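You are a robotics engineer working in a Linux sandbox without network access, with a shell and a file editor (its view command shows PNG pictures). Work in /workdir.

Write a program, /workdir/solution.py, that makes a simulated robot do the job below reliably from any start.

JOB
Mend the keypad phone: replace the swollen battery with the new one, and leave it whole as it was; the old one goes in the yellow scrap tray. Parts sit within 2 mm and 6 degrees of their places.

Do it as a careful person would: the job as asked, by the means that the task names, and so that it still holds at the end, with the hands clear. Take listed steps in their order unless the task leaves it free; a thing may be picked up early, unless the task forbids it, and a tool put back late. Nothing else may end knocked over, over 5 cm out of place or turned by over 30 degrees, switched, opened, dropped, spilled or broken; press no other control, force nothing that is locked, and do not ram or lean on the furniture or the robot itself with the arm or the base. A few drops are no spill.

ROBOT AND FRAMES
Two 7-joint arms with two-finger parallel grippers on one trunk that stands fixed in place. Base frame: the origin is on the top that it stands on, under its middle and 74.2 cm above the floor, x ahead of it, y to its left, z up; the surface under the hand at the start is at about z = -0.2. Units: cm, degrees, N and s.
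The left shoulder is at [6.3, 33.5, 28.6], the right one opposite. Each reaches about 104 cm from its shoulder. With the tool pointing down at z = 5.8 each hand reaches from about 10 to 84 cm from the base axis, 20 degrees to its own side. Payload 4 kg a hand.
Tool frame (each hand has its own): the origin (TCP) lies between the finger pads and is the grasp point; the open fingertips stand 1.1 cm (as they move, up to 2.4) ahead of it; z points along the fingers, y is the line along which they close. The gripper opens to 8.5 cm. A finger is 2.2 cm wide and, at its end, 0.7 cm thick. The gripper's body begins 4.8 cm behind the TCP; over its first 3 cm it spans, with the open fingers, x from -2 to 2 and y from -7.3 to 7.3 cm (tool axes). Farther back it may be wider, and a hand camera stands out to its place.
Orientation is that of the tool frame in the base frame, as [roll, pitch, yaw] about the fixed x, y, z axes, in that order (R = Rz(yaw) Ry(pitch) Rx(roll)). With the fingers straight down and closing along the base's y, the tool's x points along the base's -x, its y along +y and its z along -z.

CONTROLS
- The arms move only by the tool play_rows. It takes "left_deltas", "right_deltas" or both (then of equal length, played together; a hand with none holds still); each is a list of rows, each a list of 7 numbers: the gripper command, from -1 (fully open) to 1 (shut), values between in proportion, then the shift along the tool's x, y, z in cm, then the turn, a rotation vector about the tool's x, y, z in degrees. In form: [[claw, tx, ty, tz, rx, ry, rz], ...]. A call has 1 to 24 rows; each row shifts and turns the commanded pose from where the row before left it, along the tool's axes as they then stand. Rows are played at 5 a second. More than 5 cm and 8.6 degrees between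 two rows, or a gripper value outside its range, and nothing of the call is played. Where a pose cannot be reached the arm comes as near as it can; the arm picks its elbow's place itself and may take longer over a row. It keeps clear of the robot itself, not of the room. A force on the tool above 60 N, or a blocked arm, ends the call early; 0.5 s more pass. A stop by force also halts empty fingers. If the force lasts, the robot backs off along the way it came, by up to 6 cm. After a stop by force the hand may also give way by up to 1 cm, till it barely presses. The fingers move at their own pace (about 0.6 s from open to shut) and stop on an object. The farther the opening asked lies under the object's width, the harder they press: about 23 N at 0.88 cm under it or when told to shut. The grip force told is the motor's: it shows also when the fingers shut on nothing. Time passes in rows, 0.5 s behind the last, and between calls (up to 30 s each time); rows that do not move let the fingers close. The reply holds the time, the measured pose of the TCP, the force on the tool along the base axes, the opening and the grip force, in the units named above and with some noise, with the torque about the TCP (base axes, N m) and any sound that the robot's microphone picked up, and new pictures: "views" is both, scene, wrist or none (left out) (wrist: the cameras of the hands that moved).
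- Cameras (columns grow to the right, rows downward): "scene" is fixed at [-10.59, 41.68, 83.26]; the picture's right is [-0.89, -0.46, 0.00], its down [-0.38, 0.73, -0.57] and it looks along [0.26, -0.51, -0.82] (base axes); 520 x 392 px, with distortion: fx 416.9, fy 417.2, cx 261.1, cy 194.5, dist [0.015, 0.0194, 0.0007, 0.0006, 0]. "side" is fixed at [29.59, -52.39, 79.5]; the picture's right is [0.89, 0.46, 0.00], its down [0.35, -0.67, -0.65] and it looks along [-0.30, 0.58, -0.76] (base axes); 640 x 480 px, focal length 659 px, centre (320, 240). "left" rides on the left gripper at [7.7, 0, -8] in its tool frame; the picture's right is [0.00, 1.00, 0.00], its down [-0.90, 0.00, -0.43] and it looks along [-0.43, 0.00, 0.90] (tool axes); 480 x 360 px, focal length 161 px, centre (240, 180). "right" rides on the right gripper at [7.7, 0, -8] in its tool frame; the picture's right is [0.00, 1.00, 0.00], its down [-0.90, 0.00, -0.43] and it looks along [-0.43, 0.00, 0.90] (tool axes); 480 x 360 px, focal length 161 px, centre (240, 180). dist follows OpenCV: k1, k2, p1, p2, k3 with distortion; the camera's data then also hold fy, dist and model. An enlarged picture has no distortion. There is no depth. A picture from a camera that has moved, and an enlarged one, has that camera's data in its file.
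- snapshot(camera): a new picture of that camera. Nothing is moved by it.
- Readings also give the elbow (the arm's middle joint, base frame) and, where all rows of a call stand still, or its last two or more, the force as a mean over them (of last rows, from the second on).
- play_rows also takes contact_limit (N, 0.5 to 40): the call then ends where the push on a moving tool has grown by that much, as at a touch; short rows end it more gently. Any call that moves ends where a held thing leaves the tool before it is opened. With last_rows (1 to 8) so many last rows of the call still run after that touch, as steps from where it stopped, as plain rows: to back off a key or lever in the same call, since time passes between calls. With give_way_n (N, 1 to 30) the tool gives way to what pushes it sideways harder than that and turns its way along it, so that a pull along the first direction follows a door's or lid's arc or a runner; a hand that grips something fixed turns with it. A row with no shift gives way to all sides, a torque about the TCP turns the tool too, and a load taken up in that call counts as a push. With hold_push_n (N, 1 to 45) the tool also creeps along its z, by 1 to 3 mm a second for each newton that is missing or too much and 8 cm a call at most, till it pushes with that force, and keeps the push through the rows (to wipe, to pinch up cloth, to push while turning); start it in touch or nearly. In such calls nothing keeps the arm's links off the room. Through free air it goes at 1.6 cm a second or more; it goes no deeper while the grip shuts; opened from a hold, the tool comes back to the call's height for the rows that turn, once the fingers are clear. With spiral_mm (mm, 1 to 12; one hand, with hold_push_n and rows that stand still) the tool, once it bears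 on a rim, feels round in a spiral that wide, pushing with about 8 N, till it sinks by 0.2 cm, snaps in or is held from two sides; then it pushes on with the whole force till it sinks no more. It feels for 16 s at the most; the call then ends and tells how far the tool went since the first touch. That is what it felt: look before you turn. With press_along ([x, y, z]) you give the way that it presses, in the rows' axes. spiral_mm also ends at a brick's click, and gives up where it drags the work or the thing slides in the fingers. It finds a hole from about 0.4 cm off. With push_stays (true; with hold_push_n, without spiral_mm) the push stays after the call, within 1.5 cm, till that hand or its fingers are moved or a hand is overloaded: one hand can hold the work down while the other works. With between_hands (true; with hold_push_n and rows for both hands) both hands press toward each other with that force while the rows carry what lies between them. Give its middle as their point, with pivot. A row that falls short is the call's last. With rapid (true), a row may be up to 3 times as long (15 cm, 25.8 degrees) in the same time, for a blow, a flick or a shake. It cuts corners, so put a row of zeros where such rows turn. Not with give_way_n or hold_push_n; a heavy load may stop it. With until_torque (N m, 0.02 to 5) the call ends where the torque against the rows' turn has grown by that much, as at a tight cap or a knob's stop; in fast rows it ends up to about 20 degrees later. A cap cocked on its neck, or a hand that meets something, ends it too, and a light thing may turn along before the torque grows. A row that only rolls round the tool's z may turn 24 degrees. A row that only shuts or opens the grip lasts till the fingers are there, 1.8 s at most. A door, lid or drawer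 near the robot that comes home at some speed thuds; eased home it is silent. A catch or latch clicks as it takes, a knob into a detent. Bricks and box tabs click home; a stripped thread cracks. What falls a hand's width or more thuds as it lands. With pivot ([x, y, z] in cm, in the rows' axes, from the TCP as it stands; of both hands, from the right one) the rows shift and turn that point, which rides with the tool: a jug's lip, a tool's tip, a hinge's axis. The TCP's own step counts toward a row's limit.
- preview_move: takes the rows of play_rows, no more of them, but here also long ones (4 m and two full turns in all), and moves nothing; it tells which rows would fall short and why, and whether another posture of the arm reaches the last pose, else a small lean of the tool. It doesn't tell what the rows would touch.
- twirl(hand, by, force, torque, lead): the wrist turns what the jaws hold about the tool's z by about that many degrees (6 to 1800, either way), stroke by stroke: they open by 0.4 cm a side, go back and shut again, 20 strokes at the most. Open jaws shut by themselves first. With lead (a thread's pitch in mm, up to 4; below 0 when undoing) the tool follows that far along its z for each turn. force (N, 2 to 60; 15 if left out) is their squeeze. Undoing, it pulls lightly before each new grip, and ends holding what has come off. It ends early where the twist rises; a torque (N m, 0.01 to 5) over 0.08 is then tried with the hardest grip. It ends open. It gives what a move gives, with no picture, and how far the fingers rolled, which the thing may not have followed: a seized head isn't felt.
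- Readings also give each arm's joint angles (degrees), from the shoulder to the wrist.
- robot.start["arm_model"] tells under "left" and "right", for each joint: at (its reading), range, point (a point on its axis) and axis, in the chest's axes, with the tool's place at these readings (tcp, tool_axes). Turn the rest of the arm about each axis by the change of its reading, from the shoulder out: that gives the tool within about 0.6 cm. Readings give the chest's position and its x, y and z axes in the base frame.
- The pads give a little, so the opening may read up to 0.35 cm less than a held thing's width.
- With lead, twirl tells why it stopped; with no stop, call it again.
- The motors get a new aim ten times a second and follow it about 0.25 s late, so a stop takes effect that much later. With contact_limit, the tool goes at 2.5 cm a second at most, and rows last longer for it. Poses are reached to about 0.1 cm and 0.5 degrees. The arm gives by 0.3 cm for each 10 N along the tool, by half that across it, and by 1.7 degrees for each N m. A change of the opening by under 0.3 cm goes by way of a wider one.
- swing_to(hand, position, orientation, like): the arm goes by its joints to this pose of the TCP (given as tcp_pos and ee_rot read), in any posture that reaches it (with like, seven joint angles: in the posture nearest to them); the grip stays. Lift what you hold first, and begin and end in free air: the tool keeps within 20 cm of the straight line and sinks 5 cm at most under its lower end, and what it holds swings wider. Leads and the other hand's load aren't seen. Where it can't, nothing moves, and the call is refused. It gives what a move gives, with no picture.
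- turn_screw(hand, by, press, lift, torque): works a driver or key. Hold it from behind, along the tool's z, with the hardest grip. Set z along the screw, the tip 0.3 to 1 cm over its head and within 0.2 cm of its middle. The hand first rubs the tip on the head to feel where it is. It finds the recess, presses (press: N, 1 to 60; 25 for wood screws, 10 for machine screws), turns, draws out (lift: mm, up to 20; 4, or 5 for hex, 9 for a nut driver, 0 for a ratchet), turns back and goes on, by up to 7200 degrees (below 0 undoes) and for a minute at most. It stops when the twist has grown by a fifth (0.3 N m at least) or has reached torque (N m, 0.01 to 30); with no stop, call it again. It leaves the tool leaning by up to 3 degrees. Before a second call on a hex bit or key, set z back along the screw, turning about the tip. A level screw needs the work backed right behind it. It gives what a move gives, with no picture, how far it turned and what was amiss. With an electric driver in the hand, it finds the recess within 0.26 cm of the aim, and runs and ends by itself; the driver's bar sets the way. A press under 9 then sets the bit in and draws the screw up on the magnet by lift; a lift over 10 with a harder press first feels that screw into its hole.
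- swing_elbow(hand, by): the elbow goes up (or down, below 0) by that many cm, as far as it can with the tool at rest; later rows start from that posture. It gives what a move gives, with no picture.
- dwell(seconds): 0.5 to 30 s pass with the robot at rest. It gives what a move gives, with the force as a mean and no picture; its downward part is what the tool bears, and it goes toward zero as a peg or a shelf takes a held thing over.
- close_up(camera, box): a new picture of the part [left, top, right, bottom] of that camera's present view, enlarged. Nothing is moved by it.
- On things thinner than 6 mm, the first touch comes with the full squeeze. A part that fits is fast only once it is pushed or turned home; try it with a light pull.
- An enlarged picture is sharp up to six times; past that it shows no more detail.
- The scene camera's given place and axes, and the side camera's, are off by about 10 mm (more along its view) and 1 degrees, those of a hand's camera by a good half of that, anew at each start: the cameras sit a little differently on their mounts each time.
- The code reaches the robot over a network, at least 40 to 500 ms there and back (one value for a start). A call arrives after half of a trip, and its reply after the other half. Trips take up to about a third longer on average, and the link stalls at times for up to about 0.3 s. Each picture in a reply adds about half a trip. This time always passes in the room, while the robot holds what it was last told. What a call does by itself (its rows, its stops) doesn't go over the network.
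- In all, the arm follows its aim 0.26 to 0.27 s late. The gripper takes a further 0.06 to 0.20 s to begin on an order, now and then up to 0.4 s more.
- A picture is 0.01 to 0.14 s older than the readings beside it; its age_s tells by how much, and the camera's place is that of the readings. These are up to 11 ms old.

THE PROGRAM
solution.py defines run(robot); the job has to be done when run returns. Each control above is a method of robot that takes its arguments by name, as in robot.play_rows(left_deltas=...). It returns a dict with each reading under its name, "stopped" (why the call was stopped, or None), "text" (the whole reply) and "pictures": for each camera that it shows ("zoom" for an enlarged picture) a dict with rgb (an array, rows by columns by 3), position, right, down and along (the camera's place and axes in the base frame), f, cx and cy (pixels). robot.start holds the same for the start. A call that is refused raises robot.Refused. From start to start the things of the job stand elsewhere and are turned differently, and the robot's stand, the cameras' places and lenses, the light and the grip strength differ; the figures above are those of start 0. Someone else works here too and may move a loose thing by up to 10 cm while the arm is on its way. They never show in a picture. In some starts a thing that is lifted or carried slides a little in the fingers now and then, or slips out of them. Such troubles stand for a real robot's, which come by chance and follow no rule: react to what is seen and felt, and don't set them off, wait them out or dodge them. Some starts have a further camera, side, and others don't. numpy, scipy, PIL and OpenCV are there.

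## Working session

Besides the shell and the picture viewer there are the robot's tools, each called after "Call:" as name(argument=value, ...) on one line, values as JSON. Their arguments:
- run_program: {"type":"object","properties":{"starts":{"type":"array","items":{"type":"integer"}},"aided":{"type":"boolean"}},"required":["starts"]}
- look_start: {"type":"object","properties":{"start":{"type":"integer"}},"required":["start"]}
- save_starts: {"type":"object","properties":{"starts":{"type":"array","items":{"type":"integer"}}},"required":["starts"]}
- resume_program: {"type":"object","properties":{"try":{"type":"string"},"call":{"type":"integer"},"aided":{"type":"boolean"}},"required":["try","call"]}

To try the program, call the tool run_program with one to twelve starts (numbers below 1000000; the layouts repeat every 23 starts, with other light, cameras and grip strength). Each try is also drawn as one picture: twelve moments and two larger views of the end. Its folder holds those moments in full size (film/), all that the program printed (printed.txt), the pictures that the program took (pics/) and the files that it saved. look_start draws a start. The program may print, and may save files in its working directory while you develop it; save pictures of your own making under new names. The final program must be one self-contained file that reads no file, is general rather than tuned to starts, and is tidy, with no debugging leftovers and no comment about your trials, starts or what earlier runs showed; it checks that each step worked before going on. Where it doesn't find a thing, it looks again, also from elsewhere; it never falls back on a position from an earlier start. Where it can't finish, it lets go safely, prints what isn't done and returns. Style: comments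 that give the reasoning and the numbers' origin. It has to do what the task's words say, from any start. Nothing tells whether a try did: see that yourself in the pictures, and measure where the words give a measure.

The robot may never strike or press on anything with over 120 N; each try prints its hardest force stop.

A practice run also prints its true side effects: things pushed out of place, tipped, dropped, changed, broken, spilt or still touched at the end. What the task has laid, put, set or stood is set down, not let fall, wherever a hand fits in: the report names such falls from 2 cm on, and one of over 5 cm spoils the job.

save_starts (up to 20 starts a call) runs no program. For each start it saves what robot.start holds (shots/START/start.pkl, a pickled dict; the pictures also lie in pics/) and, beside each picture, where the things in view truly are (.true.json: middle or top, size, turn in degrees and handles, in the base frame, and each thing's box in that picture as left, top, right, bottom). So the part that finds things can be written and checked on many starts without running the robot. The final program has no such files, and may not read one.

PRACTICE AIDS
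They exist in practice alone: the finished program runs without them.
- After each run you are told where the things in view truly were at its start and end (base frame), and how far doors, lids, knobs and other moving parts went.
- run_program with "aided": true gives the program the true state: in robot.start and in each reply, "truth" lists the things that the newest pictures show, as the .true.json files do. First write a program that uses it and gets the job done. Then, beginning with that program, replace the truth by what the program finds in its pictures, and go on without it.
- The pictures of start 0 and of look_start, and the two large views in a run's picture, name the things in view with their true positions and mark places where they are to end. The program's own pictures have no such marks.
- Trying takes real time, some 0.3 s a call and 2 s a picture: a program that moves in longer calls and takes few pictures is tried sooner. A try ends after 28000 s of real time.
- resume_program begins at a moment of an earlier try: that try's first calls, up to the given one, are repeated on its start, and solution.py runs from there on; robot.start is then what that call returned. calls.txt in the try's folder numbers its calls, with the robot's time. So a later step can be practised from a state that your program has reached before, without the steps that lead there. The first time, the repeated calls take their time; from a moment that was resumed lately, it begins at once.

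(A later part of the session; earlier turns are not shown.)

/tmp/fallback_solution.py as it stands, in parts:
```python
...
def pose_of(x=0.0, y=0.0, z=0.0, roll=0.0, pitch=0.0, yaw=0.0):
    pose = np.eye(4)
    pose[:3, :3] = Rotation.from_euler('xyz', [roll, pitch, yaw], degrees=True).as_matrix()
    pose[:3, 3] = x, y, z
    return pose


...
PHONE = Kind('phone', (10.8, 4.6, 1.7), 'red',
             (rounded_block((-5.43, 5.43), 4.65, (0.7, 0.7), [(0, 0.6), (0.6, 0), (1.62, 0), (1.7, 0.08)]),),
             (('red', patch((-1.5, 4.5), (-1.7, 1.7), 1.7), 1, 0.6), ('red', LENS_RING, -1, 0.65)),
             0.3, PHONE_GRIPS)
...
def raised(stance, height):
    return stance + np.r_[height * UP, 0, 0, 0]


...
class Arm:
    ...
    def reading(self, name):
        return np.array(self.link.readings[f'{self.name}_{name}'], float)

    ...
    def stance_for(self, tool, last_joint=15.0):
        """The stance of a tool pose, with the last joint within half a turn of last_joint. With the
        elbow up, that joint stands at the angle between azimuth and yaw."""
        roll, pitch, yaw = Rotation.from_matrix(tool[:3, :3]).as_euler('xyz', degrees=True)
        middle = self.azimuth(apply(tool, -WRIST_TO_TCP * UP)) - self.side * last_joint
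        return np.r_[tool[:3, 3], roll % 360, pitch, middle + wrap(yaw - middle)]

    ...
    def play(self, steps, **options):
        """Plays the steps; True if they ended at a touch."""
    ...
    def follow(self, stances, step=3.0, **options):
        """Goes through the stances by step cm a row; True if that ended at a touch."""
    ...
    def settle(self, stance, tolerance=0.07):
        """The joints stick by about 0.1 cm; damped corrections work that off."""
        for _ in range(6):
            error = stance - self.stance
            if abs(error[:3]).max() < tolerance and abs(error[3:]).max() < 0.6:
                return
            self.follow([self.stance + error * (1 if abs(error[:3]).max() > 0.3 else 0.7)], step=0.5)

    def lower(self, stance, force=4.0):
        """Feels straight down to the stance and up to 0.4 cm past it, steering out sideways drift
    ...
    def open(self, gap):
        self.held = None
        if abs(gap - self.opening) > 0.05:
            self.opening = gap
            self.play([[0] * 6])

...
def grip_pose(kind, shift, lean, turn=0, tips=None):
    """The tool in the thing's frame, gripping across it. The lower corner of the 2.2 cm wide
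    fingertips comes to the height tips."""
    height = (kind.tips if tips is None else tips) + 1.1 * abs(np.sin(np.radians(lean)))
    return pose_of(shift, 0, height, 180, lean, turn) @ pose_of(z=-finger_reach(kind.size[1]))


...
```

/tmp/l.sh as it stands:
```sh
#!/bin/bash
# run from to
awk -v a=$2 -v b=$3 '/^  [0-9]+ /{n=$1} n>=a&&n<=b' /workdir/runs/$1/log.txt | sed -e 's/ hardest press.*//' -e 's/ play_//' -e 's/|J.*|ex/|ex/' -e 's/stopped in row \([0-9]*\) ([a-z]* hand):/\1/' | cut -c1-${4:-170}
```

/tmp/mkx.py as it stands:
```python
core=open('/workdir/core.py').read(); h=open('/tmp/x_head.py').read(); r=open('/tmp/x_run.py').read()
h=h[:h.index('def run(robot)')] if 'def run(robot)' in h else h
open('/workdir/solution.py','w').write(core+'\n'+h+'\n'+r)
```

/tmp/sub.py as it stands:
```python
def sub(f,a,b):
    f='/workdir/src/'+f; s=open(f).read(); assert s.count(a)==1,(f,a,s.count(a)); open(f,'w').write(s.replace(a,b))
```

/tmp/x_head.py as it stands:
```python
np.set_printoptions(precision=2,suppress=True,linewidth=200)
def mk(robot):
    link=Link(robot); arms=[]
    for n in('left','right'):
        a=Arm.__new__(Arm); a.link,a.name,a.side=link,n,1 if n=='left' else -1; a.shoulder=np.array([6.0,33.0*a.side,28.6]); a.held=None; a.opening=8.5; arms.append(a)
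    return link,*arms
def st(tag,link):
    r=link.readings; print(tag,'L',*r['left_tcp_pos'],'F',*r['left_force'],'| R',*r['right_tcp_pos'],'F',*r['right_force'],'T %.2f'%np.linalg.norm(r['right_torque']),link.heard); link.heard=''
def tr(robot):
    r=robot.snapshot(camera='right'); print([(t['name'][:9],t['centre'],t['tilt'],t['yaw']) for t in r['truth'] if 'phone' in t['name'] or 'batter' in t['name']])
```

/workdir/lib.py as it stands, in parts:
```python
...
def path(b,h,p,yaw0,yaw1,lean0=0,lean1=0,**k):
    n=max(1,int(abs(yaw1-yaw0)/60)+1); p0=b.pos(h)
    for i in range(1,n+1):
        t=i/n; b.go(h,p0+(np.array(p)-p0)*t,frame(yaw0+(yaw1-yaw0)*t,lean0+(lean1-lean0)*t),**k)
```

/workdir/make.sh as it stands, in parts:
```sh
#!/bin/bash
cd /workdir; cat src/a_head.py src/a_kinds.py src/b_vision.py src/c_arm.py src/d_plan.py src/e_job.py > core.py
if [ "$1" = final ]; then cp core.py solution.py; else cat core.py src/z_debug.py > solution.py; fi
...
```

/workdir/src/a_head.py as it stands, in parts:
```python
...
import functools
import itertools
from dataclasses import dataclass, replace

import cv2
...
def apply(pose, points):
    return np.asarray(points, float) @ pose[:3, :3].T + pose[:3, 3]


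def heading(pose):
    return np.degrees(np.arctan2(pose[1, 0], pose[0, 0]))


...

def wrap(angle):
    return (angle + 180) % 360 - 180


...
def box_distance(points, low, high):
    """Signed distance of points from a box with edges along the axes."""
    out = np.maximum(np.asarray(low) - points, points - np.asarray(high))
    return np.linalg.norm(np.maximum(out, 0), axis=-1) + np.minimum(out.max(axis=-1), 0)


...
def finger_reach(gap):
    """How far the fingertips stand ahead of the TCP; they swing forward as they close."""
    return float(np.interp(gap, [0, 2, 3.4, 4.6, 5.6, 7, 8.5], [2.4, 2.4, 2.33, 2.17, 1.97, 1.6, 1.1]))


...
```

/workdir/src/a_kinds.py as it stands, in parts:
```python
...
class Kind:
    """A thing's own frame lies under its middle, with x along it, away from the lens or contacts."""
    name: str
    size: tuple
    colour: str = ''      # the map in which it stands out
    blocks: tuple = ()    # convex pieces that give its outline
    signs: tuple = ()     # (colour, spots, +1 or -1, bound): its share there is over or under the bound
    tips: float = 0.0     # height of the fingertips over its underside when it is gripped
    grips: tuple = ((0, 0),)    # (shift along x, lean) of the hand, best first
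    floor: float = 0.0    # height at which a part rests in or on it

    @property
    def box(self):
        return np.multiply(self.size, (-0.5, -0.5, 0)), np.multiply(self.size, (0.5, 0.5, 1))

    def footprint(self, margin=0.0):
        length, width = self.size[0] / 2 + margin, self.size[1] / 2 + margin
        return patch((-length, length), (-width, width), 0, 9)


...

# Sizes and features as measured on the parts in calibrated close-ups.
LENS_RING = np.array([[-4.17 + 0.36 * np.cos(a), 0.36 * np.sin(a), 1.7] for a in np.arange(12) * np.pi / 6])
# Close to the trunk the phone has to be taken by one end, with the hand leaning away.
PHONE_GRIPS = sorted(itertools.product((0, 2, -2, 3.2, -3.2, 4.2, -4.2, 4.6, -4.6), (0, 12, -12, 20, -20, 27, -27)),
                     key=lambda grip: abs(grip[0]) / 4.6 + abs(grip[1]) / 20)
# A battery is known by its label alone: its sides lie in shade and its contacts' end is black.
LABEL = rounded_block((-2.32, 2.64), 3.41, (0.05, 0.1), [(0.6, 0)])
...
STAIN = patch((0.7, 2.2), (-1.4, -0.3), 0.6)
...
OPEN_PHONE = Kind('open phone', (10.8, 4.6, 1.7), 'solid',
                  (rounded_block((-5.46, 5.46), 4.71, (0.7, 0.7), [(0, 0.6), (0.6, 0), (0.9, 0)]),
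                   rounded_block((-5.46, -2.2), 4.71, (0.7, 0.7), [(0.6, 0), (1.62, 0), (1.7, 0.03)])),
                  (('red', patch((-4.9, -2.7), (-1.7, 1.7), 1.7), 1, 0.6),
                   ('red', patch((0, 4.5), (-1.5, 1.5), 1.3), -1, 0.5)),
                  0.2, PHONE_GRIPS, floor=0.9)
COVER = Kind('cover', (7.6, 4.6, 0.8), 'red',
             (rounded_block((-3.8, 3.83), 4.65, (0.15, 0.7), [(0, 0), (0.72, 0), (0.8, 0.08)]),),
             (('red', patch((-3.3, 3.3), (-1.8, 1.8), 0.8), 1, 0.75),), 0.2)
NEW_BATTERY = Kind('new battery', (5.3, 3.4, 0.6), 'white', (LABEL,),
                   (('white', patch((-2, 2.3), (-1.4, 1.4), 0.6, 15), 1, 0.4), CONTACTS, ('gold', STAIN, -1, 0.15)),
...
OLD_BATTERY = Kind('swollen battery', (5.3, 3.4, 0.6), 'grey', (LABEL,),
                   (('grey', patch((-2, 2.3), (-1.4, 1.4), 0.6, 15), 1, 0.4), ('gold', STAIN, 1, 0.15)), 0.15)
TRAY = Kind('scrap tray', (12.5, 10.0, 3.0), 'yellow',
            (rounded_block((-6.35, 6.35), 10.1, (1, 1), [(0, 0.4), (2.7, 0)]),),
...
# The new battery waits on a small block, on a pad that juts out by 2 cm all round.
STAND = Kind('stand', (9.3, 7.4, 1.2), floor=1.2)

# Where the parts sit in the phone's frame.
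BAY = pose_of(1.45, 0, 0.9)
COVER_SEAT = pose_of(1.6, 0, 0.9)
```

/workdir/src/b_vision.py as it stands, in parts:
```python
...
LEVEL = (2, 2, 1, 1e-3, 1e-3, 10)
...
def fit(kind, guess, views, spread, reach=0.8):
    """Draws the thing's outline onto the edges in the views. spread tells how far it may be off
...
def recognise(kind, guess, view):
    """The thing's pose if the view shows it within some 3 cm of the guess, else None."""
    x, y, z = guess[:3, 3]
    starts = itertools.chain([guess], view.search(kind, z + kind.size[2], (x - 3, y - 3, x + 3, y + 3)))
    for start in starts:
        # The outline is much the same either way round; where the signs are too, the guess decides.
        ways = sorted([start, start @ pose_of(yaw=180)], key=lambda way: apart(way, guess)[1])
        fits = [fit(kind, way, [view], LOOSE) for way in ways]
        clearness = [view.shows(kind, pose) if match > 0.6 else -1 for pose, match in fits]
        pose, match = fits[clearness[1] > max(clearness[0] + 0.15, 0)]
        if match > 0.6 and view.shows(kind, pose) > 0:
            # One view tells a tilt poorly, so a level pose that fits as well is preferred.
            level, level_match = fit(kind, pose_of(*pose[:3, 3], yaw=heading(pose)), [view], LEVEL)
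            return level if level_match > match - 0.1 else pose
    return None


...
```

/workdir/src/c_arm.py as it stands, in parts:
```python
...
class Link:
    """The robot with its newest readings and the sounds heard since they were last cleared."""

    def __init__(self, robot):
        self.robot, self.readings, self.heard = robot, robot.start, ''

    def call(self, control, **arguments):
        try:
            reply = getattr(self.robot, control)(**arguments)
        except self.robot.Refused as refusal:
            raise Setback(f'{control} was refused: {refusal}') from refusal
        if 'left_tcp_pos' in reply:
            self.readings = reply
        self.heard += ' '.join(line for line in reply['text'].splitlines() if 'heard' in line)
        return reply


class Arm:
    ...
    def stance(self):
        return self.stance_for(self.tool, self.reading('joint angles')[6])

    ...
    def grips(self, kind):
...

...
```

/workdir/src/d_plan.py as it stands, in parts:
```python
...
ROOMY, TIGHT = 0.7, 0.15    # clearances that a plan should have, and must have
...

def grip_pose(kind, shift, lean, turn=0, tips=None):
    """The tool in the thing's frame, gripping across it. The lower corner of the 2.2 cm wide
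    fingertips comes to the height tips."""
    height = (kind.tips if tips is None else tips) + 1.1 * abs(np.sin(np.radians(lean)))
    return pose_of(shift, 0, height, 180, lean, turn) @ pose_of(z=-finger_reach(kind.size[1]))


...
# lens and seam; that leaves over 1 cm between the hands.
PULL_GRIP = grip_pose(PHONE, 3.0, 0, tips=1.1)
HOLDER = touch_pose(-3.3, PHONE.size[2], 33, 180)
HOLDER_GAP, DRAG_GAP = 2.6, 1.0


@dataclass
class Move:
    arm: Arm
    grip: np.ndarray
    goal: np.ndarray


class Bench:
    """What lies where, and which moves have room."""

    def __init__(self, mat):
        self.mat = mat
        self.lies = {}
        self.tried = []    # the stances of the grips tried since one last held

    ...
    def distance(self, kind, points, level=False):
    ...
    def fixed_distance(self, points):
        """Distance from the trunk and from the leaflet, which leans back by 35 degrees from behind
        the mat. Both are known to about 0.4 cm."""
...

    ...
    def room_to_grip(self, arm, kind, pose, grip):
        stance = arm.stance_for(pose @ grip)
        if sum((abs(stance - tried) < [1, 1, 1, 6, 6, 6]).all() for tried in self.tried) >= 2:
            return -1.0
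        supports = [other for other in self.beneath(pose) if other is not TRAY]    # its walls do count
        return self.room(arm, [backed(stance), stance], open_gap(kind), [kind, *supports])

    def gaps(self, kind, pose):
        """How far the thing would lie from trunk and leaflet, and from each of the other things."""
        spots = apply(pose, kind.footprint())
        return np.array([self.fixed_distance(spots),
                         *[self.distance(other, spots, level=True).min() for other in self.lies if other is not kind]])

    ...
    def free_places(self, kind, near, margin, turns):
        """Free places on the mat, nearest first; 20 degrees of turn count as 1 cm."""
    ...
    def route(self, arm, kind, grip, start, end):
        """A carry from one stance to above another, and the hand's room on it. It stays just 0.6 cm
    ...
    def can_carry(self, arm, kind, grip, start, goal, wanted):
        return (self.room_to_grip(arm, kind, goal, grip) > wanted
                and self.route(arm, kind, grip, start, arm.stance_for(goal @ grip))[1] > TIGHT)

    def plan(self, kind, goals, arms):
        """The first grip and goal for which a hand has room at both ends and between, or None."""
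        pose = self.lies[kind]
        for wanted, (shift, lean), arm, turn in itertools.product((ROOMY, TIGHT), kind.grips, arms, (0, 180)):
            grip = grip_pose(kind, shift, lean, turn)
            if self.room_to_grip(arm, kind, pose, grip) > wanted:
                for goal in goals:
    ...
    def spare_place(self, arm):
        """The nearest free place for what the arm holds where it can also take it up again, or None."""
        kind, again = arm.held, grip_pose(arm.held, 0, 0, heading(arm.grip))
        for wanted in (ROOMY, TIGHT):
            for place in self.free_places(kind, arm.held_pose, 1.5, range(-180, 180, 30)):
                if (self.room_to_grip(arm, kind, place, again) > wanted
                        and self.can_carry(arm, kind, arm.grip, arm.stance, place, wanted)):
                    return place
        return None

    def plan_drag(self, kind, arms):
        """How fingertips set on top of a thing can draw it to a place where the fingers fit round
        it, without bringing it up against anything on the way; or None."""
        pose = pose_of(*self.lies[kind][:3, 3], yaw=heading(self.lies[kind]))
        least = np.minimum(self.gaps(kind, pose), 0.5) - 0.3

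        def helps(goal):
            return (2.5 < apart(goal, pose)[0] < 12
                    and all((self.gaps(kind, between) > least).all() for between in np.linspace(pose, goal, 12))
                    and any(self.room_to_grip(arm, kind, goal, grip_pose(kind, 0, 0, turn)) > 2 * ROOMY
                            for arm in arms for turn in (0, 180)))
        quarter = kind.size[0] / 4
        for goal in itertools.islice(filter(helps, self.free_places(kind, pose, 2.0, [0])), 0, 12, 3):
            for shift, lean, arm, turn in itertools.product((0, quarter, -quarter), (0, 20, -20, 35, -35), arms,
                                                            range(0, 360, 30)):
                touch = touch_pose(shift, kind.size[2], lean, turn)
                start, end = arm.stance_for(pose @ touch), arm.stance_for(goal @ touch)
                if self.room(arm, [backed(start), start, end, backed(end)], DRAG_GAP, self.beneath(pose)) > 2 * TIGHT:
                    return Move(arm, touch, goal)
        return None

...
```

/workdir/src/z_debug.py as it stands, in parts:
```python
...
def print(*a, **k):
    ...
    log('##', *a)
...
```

```bash
cd /workdir && bash /tmp/l.sh 031_start58 186 200 170 | grep -v FIT; echo; bash /tmp/l.sh 031_start65 29 40 170| grep -v FIT; echo; bash /tmp/l.sh 031_start74 30 42 170| grep -v FIT; echo;  bash /tmp/l.sh 031_start64 30 36 170| grep -v FIT; grep -n "def close_on" -A10 runs/030_start58/solution.py; grep -n "^PHONE = " -A4 runs/030_start58/solution.py;  grep -n "def open_gap" -A3 runs/030_start58/solution.py
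```

```text
  186 365s l 28.01 34.97 26.98 | 179.7 0.0 -0.2 |F 0.7 |g 8.49 0.0 |ex 0 
  187 371s l swing 17.0 2.0 25.97 | -179.9 -0.2 180.0 |F 0.6 |g 8.49 0.0 |ex 8 
  188 373s l 17.01 1.98 25.97 | -179.9 -0.2 -179.9 |F -0.2 |g 5.7 0.1 |ex 8 
  189 375s l 14.91 -9.25 8.45 | 180.0 0.5 -114.5 |F 0.0 |g 5.7 0.1 |ex 8 
  190 LOOK #49 phone
    SEE phone (16.67 -5.14 0.08 | -0.0 0.0 -114.8) TRUE (16.7 -5.1 0.0 | tilt 0 yaw -115.0) match 0.96 signs [1.   0.59]
  191 379s l 14.8 -9.19 4.73 | -179.8 -0.2 -114.7 |F 0.0 |g 5.7 0.1 |ex 9 
  192 383s l 14.72 -9.22 2.54 | -180.0 -0.1 -115.0 |F 0.3 |g 5.7 0.1 |ex 10 
  193 384s l 14.7 -9.23 2.58 | -180.0 -0.1 -115.0 |F 1.0 |g 4.58 23.3 |ex 10  heard: pop
  194 386s l 14.68 -9.22 4.31 | -180.0 -0.2 -115.0 |F -0.7 |g 4.58 22.7 |ex 10 
  195 388s l 9.82 -8.64 4.29 | -179.9 -0.2 -106.5 |F -1.5 |g 4.58 22.4 |ex 5 
  196 390s l 9.76 -8.59 3.49 | -179.9 -0.2 -106.5 |F -0.4 |g 4.58 22.7 |ex 6 
  197 392s l 9.66 -8.7 3.11 | 179.7 0.1 -106.5 |F 0.5 |g 4.58 22.8 |ex 6 
  198 393s l 9.76 -8.63 2.84 | 179.7 0.0 -106.0 |F -1.6 |g 4.58 22.3 |ex 6 
  199 395s l 9.78 -8.7 2.56 | -179.8 -0.1 -106.3 |F 2.5 |g 4.58 22.2 |ex 6 
  200 396s l 9.7 -8.72 2.56 | -179.8 -0.1 -106.3 |F 1.0 |g 4.58 22.3 |ex 6 3 touch
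    LOWER 0.0200025728318316 0.0s

  29 LOOK #14 phone
    SEE phone (13.91 -2.83 0.04 | 0.0 0.0 -111.4) TRUE (14.2 -2.7 0.0 | tilt 0 yaw -111.0) match 0.97 signs [1.   0.71]
  30 64s l 12.11 -7.5 4.94 | 179.9 11.8 -111.7 |F 0.4 |g 5.71 0.0 |ex 6 
  31 68s l 12.23 -7.25 2.77 | 179.9 11.8 -111.2 |F -0.1 |g 5.71 0.1 |ex 6 
  32 69s l 12.22 -7.14 2.69 | -179.9 12.2 -111.1 |F 0.0 |g 5.71 0.0 |ex 7 
  33 71s l 12.2 -7.15 2.71 | -179.9 12.2 -111.1 |F 0.4 |g 4.66 38.1 |ex 7  heard: pop
  34 72s l 12.22 -7.12 3.28 | -179.9 12.1 -111.1 |F -0.7 |g 4.66 38.7 |ex 7 
  35 74s l 14.54 -9.06 4.59 | -179.9 12.5 -114.8 |F -0.5 |g 4.66 39.0 |ex 7 
  36 76s l 14.6 -9.01 3.41 | 180.0 12.0 -114.8 |F -0.7 |g 4.66 38.3 |ex 8 
  37 78s l 14.68 -9.04 3.17 | -179.8 12.4 -114.8 |F -0.9 |g 4.66 38.1 |ex 8 
  38 79s l 14.55 -9.06 2.86 | -179.9 12.4 -114.7 |F -0.5 |g 4.66 38.8 |ex 8 
  39 81s l 14.65 -9.09 2.7 | -179.9 12.1 -114.7 |F 2.1 |g 4.66 38.7 |ex 8  heard: snap
  40 82s l 14.68 -9.06 2.7 | 180.0 12.0 -114.7 |F -0.1 |g 4.66 38.2 |ex 8 3 touch
    LOWER 0.010007181844008617 0.0s

  30 59s l 9.78 -6.87 4.73 | 180.0 21.1 -92.5 |F 0.0 |g 5.73 0.0 |ex 6 
  31 60s l 9.66 -6.97 4.81 | -180.0 21.0 -92.5 |F 0.4 |g 5.73 0.1 |ex 5 
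  32 64s l 9.55 -6.06 2.52 | 180.0 21.1 -92.0 |F 0.2 |g 5.73 0.0 |ex 5 
  33 66s l 9.54 -6.09 2.51 | 179.8 21.3 -92.1 |F 0.8 |g 4.61 30.5 |ex 5 
  34 67s l 9.59 -6.18 3.33 | 179.8 21.1 -92.1 |F -1.8 |g 4.61 30.5 |ex 5 
  35 69s l 14.22 -9.47 4.49 | -179.9 20.2 -114.5 |F -0.5 |g 4.61 30.7 |ex 7 
  36 71s l 14.36 -9.54 3.52 | -179.9 20.1 -114.6 |F -0.8 |g 4.61 31.1 |ex 6 
  37 72s l 14.26 -9.57 3.15 | -179.9 20.1 -114.6 |F -1.0 |g 4.61 30.3 |ex 6 
  38 74s l 14.29 -9.58 2.88 | 179.8 19.6 -114.7 |F -0.4 |g 4.61 30.3 |ex 6 
  39 75s l 14.35 -9.42 2.73 | -180.0 20.3 -114.5 |F 1.4 |g 4.61 30.6 |ex 6 
  40 76s l 14.27 -9.49 2.59 | -180.0 20.2 -114.7 |F 0.6 |g 4.61 30.3 |ex 6 3 touch
    LOWER -0.08476679704872314 0.0s
  41 77s l 14.27 -9.46 2.58 | -179.5 19.9 -114.5 |F -0.4 |g 5.51 0.0 |ex 7  heard: pop
  42 79s l 13.36 -11.19 8.19 | -179.5 19.8 -114.6 |F 0.3 |g 5.51 0.0 |ex 6 

  30 LOOK #14 phone
    SEE phone (12.09 1.61 0.05 | 0.0 -0.0 -116.8) TRUE (12.1 1.7 0.0 | tilt 0 yaw -117.0) match 0.96 signs [0.96 0.35]
  31 64s l 13.45 4.26 4.71 | 179.7 -0.1 63.1 |F -0.9 |g 5.72 0.0 |ex 5 
  32 65s l 13.52 4.32 4.72 | 179.7 0.0 63.0 |F -0.5 |g 5.72 0.1 |ex 4 
  33 69s l 13.58 4.48 2.52 | -179.9 0.1 63.1 |F 0.3 |g 5.72 0.1 |ex 7 
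  34 71s l 13.59 4.48 2.53 | -180.0 0.1 63.1 |F 0.6 |g 4.6 21.1 |ex 7  heard: pop
  35 72s l 13.64 4.45 3.02 | -179.9 0.0 63.1 |F -1.5 |g 4.6 20.6 |ex 6 
  36 75s l 18.04 -1.76 4.32 | -179.6 0.3 65.0 |F -0.3 |g 4.6 21.0 |ex 6 
589:    def close_on(self, kind, grip):
590-        """Asking for 1 cm under the width gives the full squeeze."""
591-        self.opening = kind.size[1] - 1.0
592-        self.play([[0] * 6] * 2)
593-        if not self.grips(kind):
594-            raise Setback(f"the fingers closed to {self.reading('finger_gap')} cm, not on the {kind.name}")
595-        self.held, self.grip = kind, grip
596-
597-    def grips(self, kind):
598-        return abs(self.reading('finger_gap') - kind.size[1]) < 0.45 and self.reading('finger_force') > 5
599-
153:PHONE = Kind('phone', (10.8, 4.6, 1.7), 'red',
154-             (rounded_block((-5.43, 5.43), 4.65, (0.7, 0.7), [(0, 0.6), (0.6, 0), (1.62, 0), (1.7, 0.08)]),),
155-             (('red', patch((-1.5, 4.5), (-1.7, 1.7), 1.7), 1, 0.6), ('red', LENS_RING, -1, 0.65)),
156-             0.3, PHONE_GRIPS)
157-OPEN_PHONE = Kind('open phone', (10.8, 4.6, 1.7), 'solid',
649:def open_gap(kind):
650-    return kind.size[1] + 1.1
651-
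652-
```

```bash
cd /workdir && cat > /tmp/x_run.py <<'EOF'
def run(robot):
    link,left,right=mk(robot); left.opening=5.7
    rng=np.random.default_rng(1)
    def truth():
        r=robot.snapshot(camera='left'); t={t['name']:t for t in r['truth']}; p=t['red keypad phone']; return pose_of(*p['centre'][:2],0,yaw=p['yaw']),p,t.get('battery cover')
    for shift,lean,tips in [(4.6,0,1.05),(4.6,20,.7),(4.6,27,.6),(2,0,1.05),(-4.2,0,.3),(4.6,12,.85)]:
        out=[]
        for i in range(6):
            ph,p,c=truth()
            g=grip_pose(PHONE,shift,lean,0,tips); s=left.stance_for(ph@pose_of(0,rng.uniform(-.2,.2),yaw=rng.uniform(-1.5,1.5))@g)
            if i==0: left.follow([raised(left.stance,2.5),raised(s,2.5)],step=1.5)
            left.follow([s],step=.5); left.settle(s,.1); link.heard=''
            left.opening=3.6; left.play([[0]*6]*2); gap=left.reading('finger_gap')
            left.follow([raised(s,.7)],step=.4); 
            if i==0: _,p,c=truth(); out.append('z%.1f t%d'%(p['centre'][2],p['tilt']))
            left.follow([raised(s,.3)],step=.4); h=left.lower(s); left.open(5.7)
            out.append('%.2f%s'%(gap,link.heard.replace('heard:','')))
        print(shift,lean,tips,*out)
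EOF
python3 /tmp/mkx.py; bash /tmp/l.sh 031_start58 38 44 170| grep -v FIT
```

```text
  38 78s l 14.56 -8.98 2.89 | 179.9 0.4 -114.7 |F -0.8 |g 4.6 21.9 |ex 11 
  39 79s l 14.75 -8.91 2.58 | 179.3 0.1 -114.7 |F -0.8 |g 4.6 21.8 |ex 12 
  40 81s l 14.7 -8.96 2.44 | 179.7 0.2 -114.3 |F 1.8 |g 4.6 21.9 |ex 11 
  41 82s l 14.7 -8.94 2.45 | 179.7 0.2 -114.3 |F 0.0 |g 4.6 21.3 |ex 11 3 touch
    LOWER 0.04001585998945956 0.0s
  42 84s l 14.71 -8.95 2.44 | 179.7 0.2 -114.3 |F 0.1 |g 5.52 0.1 |ex 11 
  43 86s l 14.65 -9.06 8.46 | 179.7 0.2 -114.3 |F 0.1 |g 5.56 0.0 |ex 11 
  44 LOOK #15 phone
    SEE phone (16.57 -4.78 0.08 | -0.0 0.0 -115.2) TRUE (16.6 -4.8 0.0 | tilt 0 yaw -115.0) match 0.97 signs [1.   0.58]
```

Call:
resume_program(try="031_start58", call=42, aided=true)

```text
start 58: the program ran to its end; ended at 449 s after 301 calls; force stops 0; side effects: none; picture: runs/035_start58/film.png
truly, at the start (base frame, cm): red keypad phone middle [11.1, -4.3, 0.9], turned -106.0 degrees; new battery middle [12.5, -17.0, 1.5], turned -90.0 degrees; battery cover middle [10.7, -5.8, 1.3], turned -106.0 degrees; scrap top [8.7, 14.6, 0.4], turned -91.0 degrees; leaflet middle [34.8, 0.2, 13.1], turned -90.0 degrees; enamel mug middle [37.0, -31.0, 3.8], turned -125.0 degrees; bench supply middle [12.9, -51.5, 6.6], turned -90.0 degrees
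truly, at the end (base frame, cm): red keypad phone middle [16.6, -4.3, 0.9], turned -108.0 degrees; new battery middle [12.5, -17.0, 1.5], turned -90.0 degrees; battery cover middle [16.1, -5.8, 1.3], turned -108.0 degrees; scrap top [8.7, 14.6, 0.4], turned -91.0 degrees; leaflet middle [34.8, 0.2, 13.1], turned -90.0 degrees; yellow scrap tray middle [8.7, 14.6, 1.5], turned -91.0 degrees; enamel mug middle [37.0, -31.0, 3.8], turned -125.0 degrees; bench supply middle [12.9, -51.5, 6.6], turned -90.0 degrees; red plug middle [-5.5, -47.0, 0.3], turned 0.0 degrees
4.6 0 1.05 z1.5 t0 4.65 4.63 4.59 4.57 4.62 4.60
4.6 20 0.7 z1.5 t0 4.59 4.60 4.62 4.62 4.59 4.61
4.6 27 0.6 z1.5 t1 4.59 4.60 4.65 4.60 4.61 4.61
2 0 1.05 z1.5 t1 4.61 4.62 4.59 4.59 4.58 4.60
-4.2 0 0.3 z1.6 t1 4.57 4.61 4.58 4.63 4.66 4.61
4.6 12 0.85 z1.6 t0 4.56 4.58 4.60 4.60 4.64 4.63
```

```bash
cd /workdir && cp -r src /tmp/src_ctx4 && cat /tmp/sub.py && cat /tmp/p.py && python3 - <<'EOF'
import sys; sys.path.insert(0,'/tmp')
from sub import sub
sub('a_head.py','import itertools\n','import itertools\nimport re\n')
sub('a_head.py','''def wrap(angle):''','''def levelled(pose):
    return pose_of(*pose[:3, 3], yaw=heading(pose))


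def wrap(angle):''')
sub('a_head.py','''    tips: float = 0.0     # height of the fingertips over its underside when it is gripped
    grips: tuple = ((0, 0),)    # (shift along x, lean) of the hand, best first
''','''    grips: tuple = ()     # (shift along x, lean toward x, the fingertips' height), best first
''')
sub('a_kinds.py','''# Sizes and features as measured''','''def phone_grips(shifts, tips):
    """Close to the trunk the phone has to be taken by one end, with the hand leaning away."""
    places = sorted(itertools.product(shifts, (0, 12, -12, 20, -20, 27, -27)),
                    key=lambda place: abs(place[0]) / 4.6 + abs(place[1]) / 20)
    return tuple((shift, lean, tips(shift, lean)) for shift, lean in places)


def closed_phone_tips(shift, lean):
    """Pads that press on body and cover at once can spring the catch. So they stay beyond the
    cover's end at x = -2.2, or over its seam, which is 0.9 cm up and curves away from x = 4.75."""
    return 0.3 if shift < -2.2 else 1.05 - max(shift + 1.1 - 4.75, 0) * np.tan(np.radians(max(lean, 0)))


# Sizes and features as measured''')
sub('a_kinds.py','''# Close to the trunk the phone has to be taken by one end, with the hand leaning away.
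PHONE_GRIPS = sorted(itertools.product((0, 2, -2, 3.2, -3.2, 4.2, -4.2, 4.6, -4.6), (0, 12, -12, 20, -20, 27, -27)),
                     key=lambda grip: abs(grip[0]) / 4.6 + abs(grip[1]) / 20)
''','''BATTERY_GRIPS = ((0, 0, 0.15), (1.4, 0, 0.15), (-1.4, 0, 0.15))
''')
sub('a_kinds.py','0.3, PHONE_GRIPS)','phone_grips((0, 2, 3.2, 4.2, 4.6, -4.2, -4.6), closed_phone_tips))')
sub('a_kinds.py','0.2, PHONE_GRIPS, floor=0.9)','phone_grips((0, 2, -2, 3.2, -3.2, 4.4, -4.4), lambda shift, lean: 0.2), floor=0.9)')
sub('a_kinds.py','1, 0.75),), 0.2)','1, 0.75),),\n             ((0, 0, 0.2), (2, 0, 0.2), (-2, 0, 0.2)))')
sub('a_kinds.py','''                   0.15)''','''                   BATTERY_GRIPS)''')
sub('a_kinds.py',''' ('gold', STAIN, 1, 0.15)), 0.15)''',''' ('gold', STAIN, 1, 0.15)),
                   BATTERY_GRIPS)''')
sub('a_kinds.py','''floor=1.2)
''','''floor=1.2)
# Stands for whatever a carried part has run into, until the next look round.
OBSTACLE = Kind('obstacle', (9, 9, 3))
''')
sub('b_vision.py',"fit(kind, pose_of(*pose[:3, 3], yaw=heading(pose)), [view], LEVEL)","fit(kind, levelled(pose), [view], LEVEL)")
sub('c_arm.py','''    """The robot with its newest readings and the sounds heard since they were last cleared."""

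    def __init__(self, robot):
        self.robot, self.readings, self.heard = robot, robot.start, \'\'''','''    """The robot with its newest readings."""

    def __init__(self, robot):
        self.robot, self.readings = robot, robot.start
        self.catch = None    # the cover's catch as last heard: it pops as it gives and snaps as it takes''')
sub('c_arm.py','''        self.heard += ' '.join(line for line in reply['text'].splitlines() if 'heard' in line)
''','''        for sounds in re.findall(r'heard(.*)', reply['text']):
            self.catch = [self.catch, *re.findall(r'pop|snap', sounds)][-1]
''')
sub('d_plan.py','''def grip_pose(kind, shift, lean, turn=0, tips=None):
    """The tool in the thing's frame, gripping across it. The lower corner of the 2.2 cm wide
    fingertips comes to the height tips."""
    height = (kind.tips if tips is None else tips) + 1.1 * abs(np.sin(np.radians(lean)))
    return pose_of(shift, 0, height, 180, lean, turn) @ pose_of(z=-finger_reach(kind.size[1]))
''','''def grip_pose(kind, turn=0, grip=None):
    """The tool in the thing's frame for one of its grips, by default the best. The height given
    for the 2.2 cm wide fingertips is that of their lower corner."""
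    shift, lean, tips = grip or kind.grips[0]
    tips = pose_of(shift, 0, tips + 1.1 * abs(np.sin(np.radians(lean))), pitch=lean)
    return tips @ pose_of(z=finger_reach(kind.size[1]), roll=180, yaw=turn)
''')
sub('d_plan.py','PULL_GRIP = grip_pose(PHONE, 3.0, 0, tips=1.1)','PULL_GRIP = grip_pose(PHONE, grip=(3.0, 0, 1.1))')
sub('d_plan.py','''HOLDER_GAP, DRAG_GAP = 2.6, 1.0
''','''HOLDER_GAP, DRAG_GAP = 2.6, 1.0
# Where the phone suits both hands: the right wrist's range, the left elbow's, the trunk's plate
# and the leaflet hem it in from four sides. The others are for when something lies in the way.
WORK_PLACES = [pose_of(16.6 + x, -4.8 + y, yaw=-115 + turn)
               for turn in (0, -4) for y in (0, -1, 1, 2) for x in (0, 0.6, -0.6)]


def level_gap(kind, pose, other, there):
    """How far apart two things lie, seen from above; below 0 where they overlap."""
    spots = apply(np.linalg.inv(levelled(there)) @ pose, kind.footprint())[:, :2]
    return box_distance(spots, other.box[0][:2], other.box[1][:2]).min()
''')
sub('d_plan.py','self.tried = []    # the stances of the grips tried since one last held','self.tried = []    # where grips were tried since one last held')
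sub('d_plan.py','''        if sum((abs(stance - tried) < [1, 1, 1, 6, 6, 6]).all() for tried in self.tried) >= 2:''','''        if sum(np.linalg.norm(stance[:3] - tried) < 0.8 for tried in self.tried) >= 2:''')
sub('d_plan.py','''        spots = apply(pose, kind.footprint())
        return np.array([self.fixed_distance(spots),
                         *[self.distance(other, spots, level=True).min() for other in self.lies if other is not kind]])''','''        return np.array([self.fixed_distance(apply(pose, kind.footprint())),
                         *[level_gap(kind, pose, other, there) for other, there in self.lies.items() if other is not kind]])''')
sub('d_plan.py','''        return (self.room_to_grip(arm, kind, goal, grip) > wanted
                and self.route(arm, kind, grip, start, arm.stance_for(goal @ grip))[1] > TIGHT)

    def plan(self, kind, goals, arms):
        """The first grip and goal for which a hand has room at both ends and between, or None."""
        pose = self.lies[kind]
        for wanted, (shift, lean), arm, turn in itertools.product((ROOMY, TIGHT), kind.grips, arms, (0, 180)):
            grip = grip_pose(kind, shift, lean, turn)
''','''        """Whether the hand has that room at the goal, and no less on the way than it must or has now."""
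        if self.room_to_grip(arm, kind, goal, grip) < wanted:
            return False
        way, room = self.route(arm, kind, grip, start, arm.stance_for(goal @ grip))
        return room > min(TIGHT, self.room(arm, way[:1], kind.size[1], self.lies) - 0.1)

    def plan(self, kind, goals, arms, grips):
        """The first grip and goal for which a hand has room at both ends and between, or None."""
        pose = levelled(self.lies[kind])
        for wanted, choice, arm, turn in itertools.product((ROOMY, TIGHT), grips, arms, (0, 180)):
            grip = grip_pose(kind, turn, choice)
''')
sub('d_plan.py','''        """The nearest free place for what the arm holds where it can also take it up again, or None."""
        kind, again = arm.held, grip_pose(arm.held, 0, 0, heading(arm.grip))
        for wanted in (ROOMY, TIGHT):
            for place in self.free_places(kind, arm.held_pose, 1.5, range(-180, 180, 30)):
                if (self.room_to_grip(arm, kind, place, again) > wanted
''','''        """The nearest free place for what the arm holds where it can also take it up again, or None.
        Parts keep off the work place if they can."""
        kind, again = arm.held, grip_pose(arm.held, heading(arm.grip))
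        clear = -np.inf if kind in (PHONE, OPEN_PHONE) else 1.5
        for wanted, margin in ((ROOMY, clear), (TIGHT, clear), (TIGHT, -np.inf)):
            for place in self.free_places(kind, arm.held_pose, 1.5, range(-180, 180, 30)):
                if (level_gap(kind, place, PHONE, WORK_PLACES[0]) > margin
                        and self.room_to_grip(arm, kind, place, again) > wanted
''')
sub('d_plan.py',"pose = pose_of(*self.lies[kind][:3, 3], yaw=heading(self.lies[kind]))","pose = levelled(self.lies[kind])")
sub('d_plan.py',"grip_pose(kind, 0, 0, turn)) > 2 * ROOMY","grip_pose(kind, turn)) > 2 * ROOMY")
EOF
grep -n "heard" runs/031_start74/log.txt | head -2; grep -rn "heard" runs/031_start74/printed.txt | head -2
```

```text
def sub(f,a,b):
    f='/workdir/src/'+f; s=open(f).read(); assert s.count(a)==1,(f,a,s.count(a)); open(f,'w').write(s.replace(a,b))
import sys,json,time; sys.path.insert(0,'/workdir')
from core import *
import core,pickle
np.set_printoptions(precision=1,suppress=True,linewidth=200)
class R: pass
def d(m): return m and (m.arm.name[0],m.grip[:3,3],Rotation.from_matrix(m.grip[:3,:3]).as_euler('xyz',degrees=True)[1:],m.goal[:2,3],round(heading(m.goal)))
def setup(s,xmax=22.6):
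    R.start=pickle.load(open(f'/workdir/shots/{s}/start.pkl','rb')); job=Job(R); T={}
    for c in('scene','side','left','right'):
        t=json.load(open(f'/workdir/shots/{s}/pics/000_{c}.true.json')); t=t if isinstance(t,list) else t.get('things',t)
        for x in t: T[x['name']]=x
    b=job.bench=Bench((-2.8,-27.8,xmax,28)); ph=T['red keypad phone']; tr=T.get('scrap') or dict(top=T['yellow scrap tray']['centre'],yaw=T['yellow scrap tray']['yaw']) if ('scrap' in T or 'yellow scrap tray' in T) else dict(top=[9.2,18.5],yaw=-116)
    b.lies={PHONE:pose_of(*ph['centre'][:2],yaw=ph['yaw']),TRAY:pose_of(*tr['top'][:2],yaw=tr['yaw']),NEW_BATTERY:pose_of(12.5,-17,1.2,yaw=-90),STAND:pose_of(12.5,-17,yaw=-90)}
    return job,b
class Fake(Arm):
    tool=None; stance=None
def holding(job,kind,pose,grip):
    a=Fake.__new__(Fake); a.__dict__.update(job.right.__dict__); a.held,a.grip,a.tool=kind,grip,pose@grip; a.stance=a.stance_for(a.tool); return a
if __name__=='__main__':
  for s in range(int(sys.argv[1]),23,2):
    job,b=setup(s)
    b.lies[OPEN_PHONE]=WORK_PLACES[0]; del b.lies[PHONE]; t0=time.time()
    place=b.spare_place(holding(job,COVER,WORK_PLACES[0]@COVER_SEAT,np.linalg.inv(COVER_SEAT)@PULL_GRIP))
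    print(s,'tray',b.lies[TRAY][:2,3],'cover',place is not None and (place[:2,3],round(heading(place))),'%.1fs'%(time.time()-t0),end=' ')
    b.lies[COVER]=place; m=b.plan(COVER,[WORK_PLACES[0]@COVER_SEAT],[job.right,job.left]); print('back',m and m.arm.name[0],end=' ')
    b.lies[OLD_BATTERY]=WORK_PLACES[0]@BAY; tray=b.lies[TRAY]
    m=b.plan(OLD_BATTERY,[pose_of(*apply(tray, [x, y, 0])[:2], TRAY.floor, yaw=-115 + change) for x, y in ((0, 0), (1.5, 0), (-1.5, 0), (0, 1), (0, -1)) for change in (-30, 0, -60, 30, -90, 60, 90, -120, 120)],[job.right,job.left]); print('scrap',m and (m.arm.name[0],round(heading(m.goal))),end=' ')
    del b.lies[OLD_BATTERY]; m=b.plan(NEW_BATTERY,[WORK_PLACES[0]@BAY],[job.left,job.right]); print('new',m and m.arm.name[0],flush=True)
58:  41 77s l play_ 14.27 -9.46 2.58 | -179.5 19.9 -114.5 |F -0.4 |g 5.51 0.0 |J 89 49 6 91 6 56 25 |ex 7  heard: pop
101:  68 124s r play_ 15.29 -7.16 3.36 | 180.0 0.0 -115.9 |F 0.7 |g 4.59 30.5 |J 61 30 -10 137 24 13 149 |ex 16  heard: snapTraceback (most recent call last):
  File "<stdin>", line 9, in <module>
  File "/tmp/sub.py", line 2, in sub
    f='/workdir/src/'+f; s=open(f).read(); assert s.count(a)==1,(f,a,s.count(a)); open(f,'w').write(s.replace(a,b))
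                                                  ^^^^^^^^^^^^^
AssertionError: ('/workdir/src/a_head.py', '    tips: float = 0.0     # height of the fingertips over its underside when it is gripped\n    grips: tuple = ((0, 0),)    # (shift along x, lean) of the hand, best first\n', 0)
```

```bash
cd /workdir && cat > /tmp/sub.py <<'EOF'
import glob
def sub(*args):
    a,b=args[-2:]
    hits=[(f,open(f).read()) for f in glob.glob('/workdir/src/*.py')]
    hits=[(f,s) for f,s in hits if a in s]
    if len(hits)!=1 or hits[0][1].count(a)!=1: print('!!! NO UNIQUE MATCH',[(f,s.count(a)) for f,s in hits],a[:90]); return
    f,s=hits[0]; open(f,'w').write(s.replace(a,b))
EOF
python3 - <<'EOF'
import sys; sys.path.insert(0,'/tmp')
from sub import sub
sub('''    tips: float = 0.0     # height of the fingertips over its underside when it is gripped
    grips: tuple = ((0, 0),)    # (shift along x, lean) of the hand, best first
''','''    grips: tuple = ()     # (shift along x, lean toward x, the fingertips' height), best first
''')
sub('''# Sizes and features as measured''','''def phone_grips(shifts, tips):
    """Close to the trunk the phone has to be taken by one end, with the hand leaning away."""
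    places = sorted(itertools.product(shifts, (0, 12, -12, 20, -20, 27, -27)),
                    key=lambda place: abs(place[0]) / 4.6 + abs(place[1]) / 20)
    return tuple((shift, lean, tips(shift, lean)) for shift, lean in places)


def closed_phone_tips(shift, lean):
    """Pads that press on body and cover at once can spring the catch. So they stay beyond the
    cover's end at x = -2.2, or over its seam, which is 0.9 cm up and curves away from x = 4.75."""
    return 0.3 if shift < -2.2 else 1.05 - max(shift + 1.1 - 4.75, 0) * np.tan(np.radians(max(lean, 0)))


# Sizes and features as measured''')
sub('''# Close to the trunk the phone has to be taken by one end, with the hand leaning away.
PHONE_GRIPS = sorted(itertools.product((0, 2, -2, 3.2, -3.2, 4.2, -4.2, 4.6, -4.6), (0, 12, -12, 20, -20, 27, -27)),
                     key=lambda grip: abs(grip[0]) / 4.6 + abs(grip[1]) / 20)
''','''BATTERY_GRIPS = ((0, 0, 0.15), (1.4, 0, 0.15), (-1.4, 0, 0.15))
''')
sub('0.3, PHONE_GRIPS)','phone_grips((0, 2, 3.2, 4.2, 4.6, -4.2, -4.6), closed_phone_tips))')
sub('0.2, PHONE_GRIPS, floor=0.9)','phone_grips((0, 2, -2, 3.2, -3.2, 4.4, -4.4), lambda shift, lean: 0.2), floor=0.9)')
sub('1, 0.75),), 0.2)','1, 0.75),),\n             ((0, 0, 0.2), (2, 0, 0.2), (-2, 0, 0.2)))')
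sub('''                   0.15)''','''                   BATTERY_GRIPS)''')
sub(''' ('gold', STAIN, 1, 0.15)), 0.15)''',''' ('gold', STAIN, 1, 0.15)),
                   BATTERY_GRIPS)''')
sub('''floor=1.2)
''','''floor=1.2)
# Stands for whatever a carried part has run into, until the next look round.
OBSTACLE = Kind('obstacle', (9, 9, 3))
''')
sub("fit(kind, pose_of(*pose[:3, 3], yaw=heading(pose)), [view], LEVEL)","fit(kind, levelled(pose), [view], LEVEL)")
sub('''    """The robot with its newest readings and the sounds heard since they were last cleared."""

    def __init__(self, robot):
        self.robot, self.readings, self.heard = robot, robot.start, \'\'''','''    """The robot with its newest readings."""

    def __init__(self, robot):
        self.robot, self.readings = robot, robot.start
        self.catch = None    # the cover's catch as last heard: it pops as it gives and snaps as it takes''')
sub('''        self.heard += ' '.join(line for line in reply['text'].splitlines() if 'heard' in line)
''','''        for sounds in re.findall(r'heard(.*)', reply['text']):
            self.catch = [self.catch, *re.findall(r'pop|snap', sounds)][-1]
''')
sub('''def grip_pose(kind, shift, lean, turn=0, tips=None):
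    """The tool in the thing's frame, gripping across it. The lower corner of the 2.2 cm wide
    fingertips comes to the height tips."""
    height = (kind.tips if tips is None else tips) + 1.1 * abs(np.sin(np.radians(lean)))
    return pose_of(shift, 0, height, 180, lean, turn) @ pose_of(z=-finger_reach(kind.size[1]))
''','''def grip_pose(kind, turn=0, grip=None):
    """The tool in the thing's frame for one of its grips, by default the best. The height given
    for the 2.2 cm wide fingertips is that of their lower corner."""
    shift, lean, tips = grip or kind.grips[0]
    tips = pose_of(shift, 0, tips + 1.1 * abs(np.sin(np.radians(lean))), pitch=lean)
    return tips @ pose_of(z=finger_reach(kind.size[1]), roll=180, yaw=turn)
''')
sub('PULL_GRIP = grip_pose(PHONE, 3.0, 0, tips=1.1)','PULL_GRIP = grip_pose(PHONE, grip=(3.0, 0, 1.1))')
sub('''# Where the phone suits both hands: the right wrist's range, the left elbow's, the trunk's plate
# and the leaflet hem it in from four sides. The others are for when something lies in the way.
WORK_PLACES = [pose_of(16.6 + x, -4.8 + y, yaw=-115 + turn)
               for turn in (0, -4) for y in (0, -1, 1, 2) for x in (0, 0.6, -0.6)]
''','')
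sub('''HOLDER_GAP, DRAG_GAP = 2.6, 1.0
''','''HOLDER_GAP, DRAG_GAP = 2.6, 1.0
# Where the phone suits both hands: the right wrist's range, the left elbow's, the trunk's plate
# and the leaflet hem it in from four sides. The others are for when something lies in the way.
WORK_PLACES = [pose_of(16.6 + x, -4.8 + y, yaw=-115 + turn)
               for turn in (0, -4) for y in (0, -1, 1, 2) for x in (0, 0.6, -0.6)]


def level_gap(kind, pose, other, there):
    """How far apart two things lie, seen from above; below 0 where they overlap."""
    spots = apply(np.linalg.inv(levelled(there)) @ pose, kind.footprint())[:, :2]
    return box_distance(spots, other.box[0][:2], other.box[1][:2]).min()
''')
sub('self.tried = []    # the stances of the grips tried since one last held','self.tried = []    # where grips were tried since one last held')
sub('''        if sum((abs(stance - tried) < [1, 1, 1, 6, 6, 6]).all() for tried in self.tried) >= 2:''','''        if sum(np.linalg.norm(stance[:3] - tried) < 0.8 for tried in self.tried) >= 2:''')
sub('''        spots = apply(pose, kind.footprint())
        return np.array([self.fixed_distance(spots),
                         *[self.distance(other, spots, level=True).min() for other in self.lies if other is not kind]])''','''        return np.array([self.fixed_distance(apply(pose, kind.footprint())),
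                         *[level_gap(kind, pose, other, there) for other, there in self.lies.items() if other is not kind]])''')
sub('''        return (self.room_to_grip(arm, kind, goal, grip) > wanted
                and self.route(arm, kind, grip, start, arm.stance_for(goal @ grip))[1] > TIGHT)

    def plan(self, kind, goals, arms):
        """The first grip and goal for which a hand has room at both ends and between, or None."""
        pose = self.lies[kind]
        for wanted, (shift, lean), arm, turn in itertools.product((ROOMY, TIGHT), kind.grips, arms, (0, 180)):
            grip = grip_pose(kind, shift, lean, turn)
''','''        """Whether the hand has that room at the goal, and on the way as much as it must have or has now."""
        if self.room_to_grip(arm, kind, goal, grip) < wanted:
            return False
        way, room = self.route(arm, kind, grip, start, arm.stance_for(goal @ grip))
        return room > min(TIGHT, self.room(arm, way[:1], kind.size[1], self.lies) - 0.1)

    def plan(self, kind, goals, arms, grips):
        """The first grip and goal for which a hand has room at both ends and between, or None."""
        pose = levelled(self.lies[kind])
        for wanted, choice, arm, turn in itertools.product((ROOMY, TIGHT), grips, arms, (0, 180)):
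            grip = grip_pose(kind, turn, choice)
''')
sub('''        """The nearest free place for what the arm holds where it can also take it up again, or None."""
        kind, again = arm.held, grip_pose(arm.held, 0, 0, heading(arm.grip))
        for wanted in (ROOMY, TIGHT):
            for place in self.free_places(kind, arm.held_pose, 1.5, range(-180, 180, 30)):
                if (self.room_to_grip(arm, kind, place, again) > wanted
''','''        """The nearest free place for what the arm holds where it can also take it up again, or None.
        Parts keep off the work place if they can."""
        kind, again = arm.held, grip_pose(arm.held, heading(arm.grip))
        clear = -np.inf if kind in (PHONE, OPEN_PHONE) else 1.5
        for wanted, margin in ((ROOMY, clear), (TIGHT, clear), (TIGHT, -np.inf)):
            for place in self.free_places(kind, arm.held_pose, 1.5, range(-180, 180, 30)):
                if (level_gap(kind, place, PHONE, WORK_PLACES[0]) > margin
                        and self.room_to_grip(arm, kind, place, again) > wanted
''')
sub("pose = pose_of(*self.lies[kind][:3, 3], yaw=heading(self.lies[kind]))","pose = levelled(self.lies[kind])")
sub("grip_pose(kind, 0, 0, turn)) > 2 * ROOMY","grip_pose(kind, turn)) > 2 * ROOMY")
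EOF
grep -c "^def levelled" src/a_head.py; grep -c "^import re" src/a_head.py
```

```text
1
1
```

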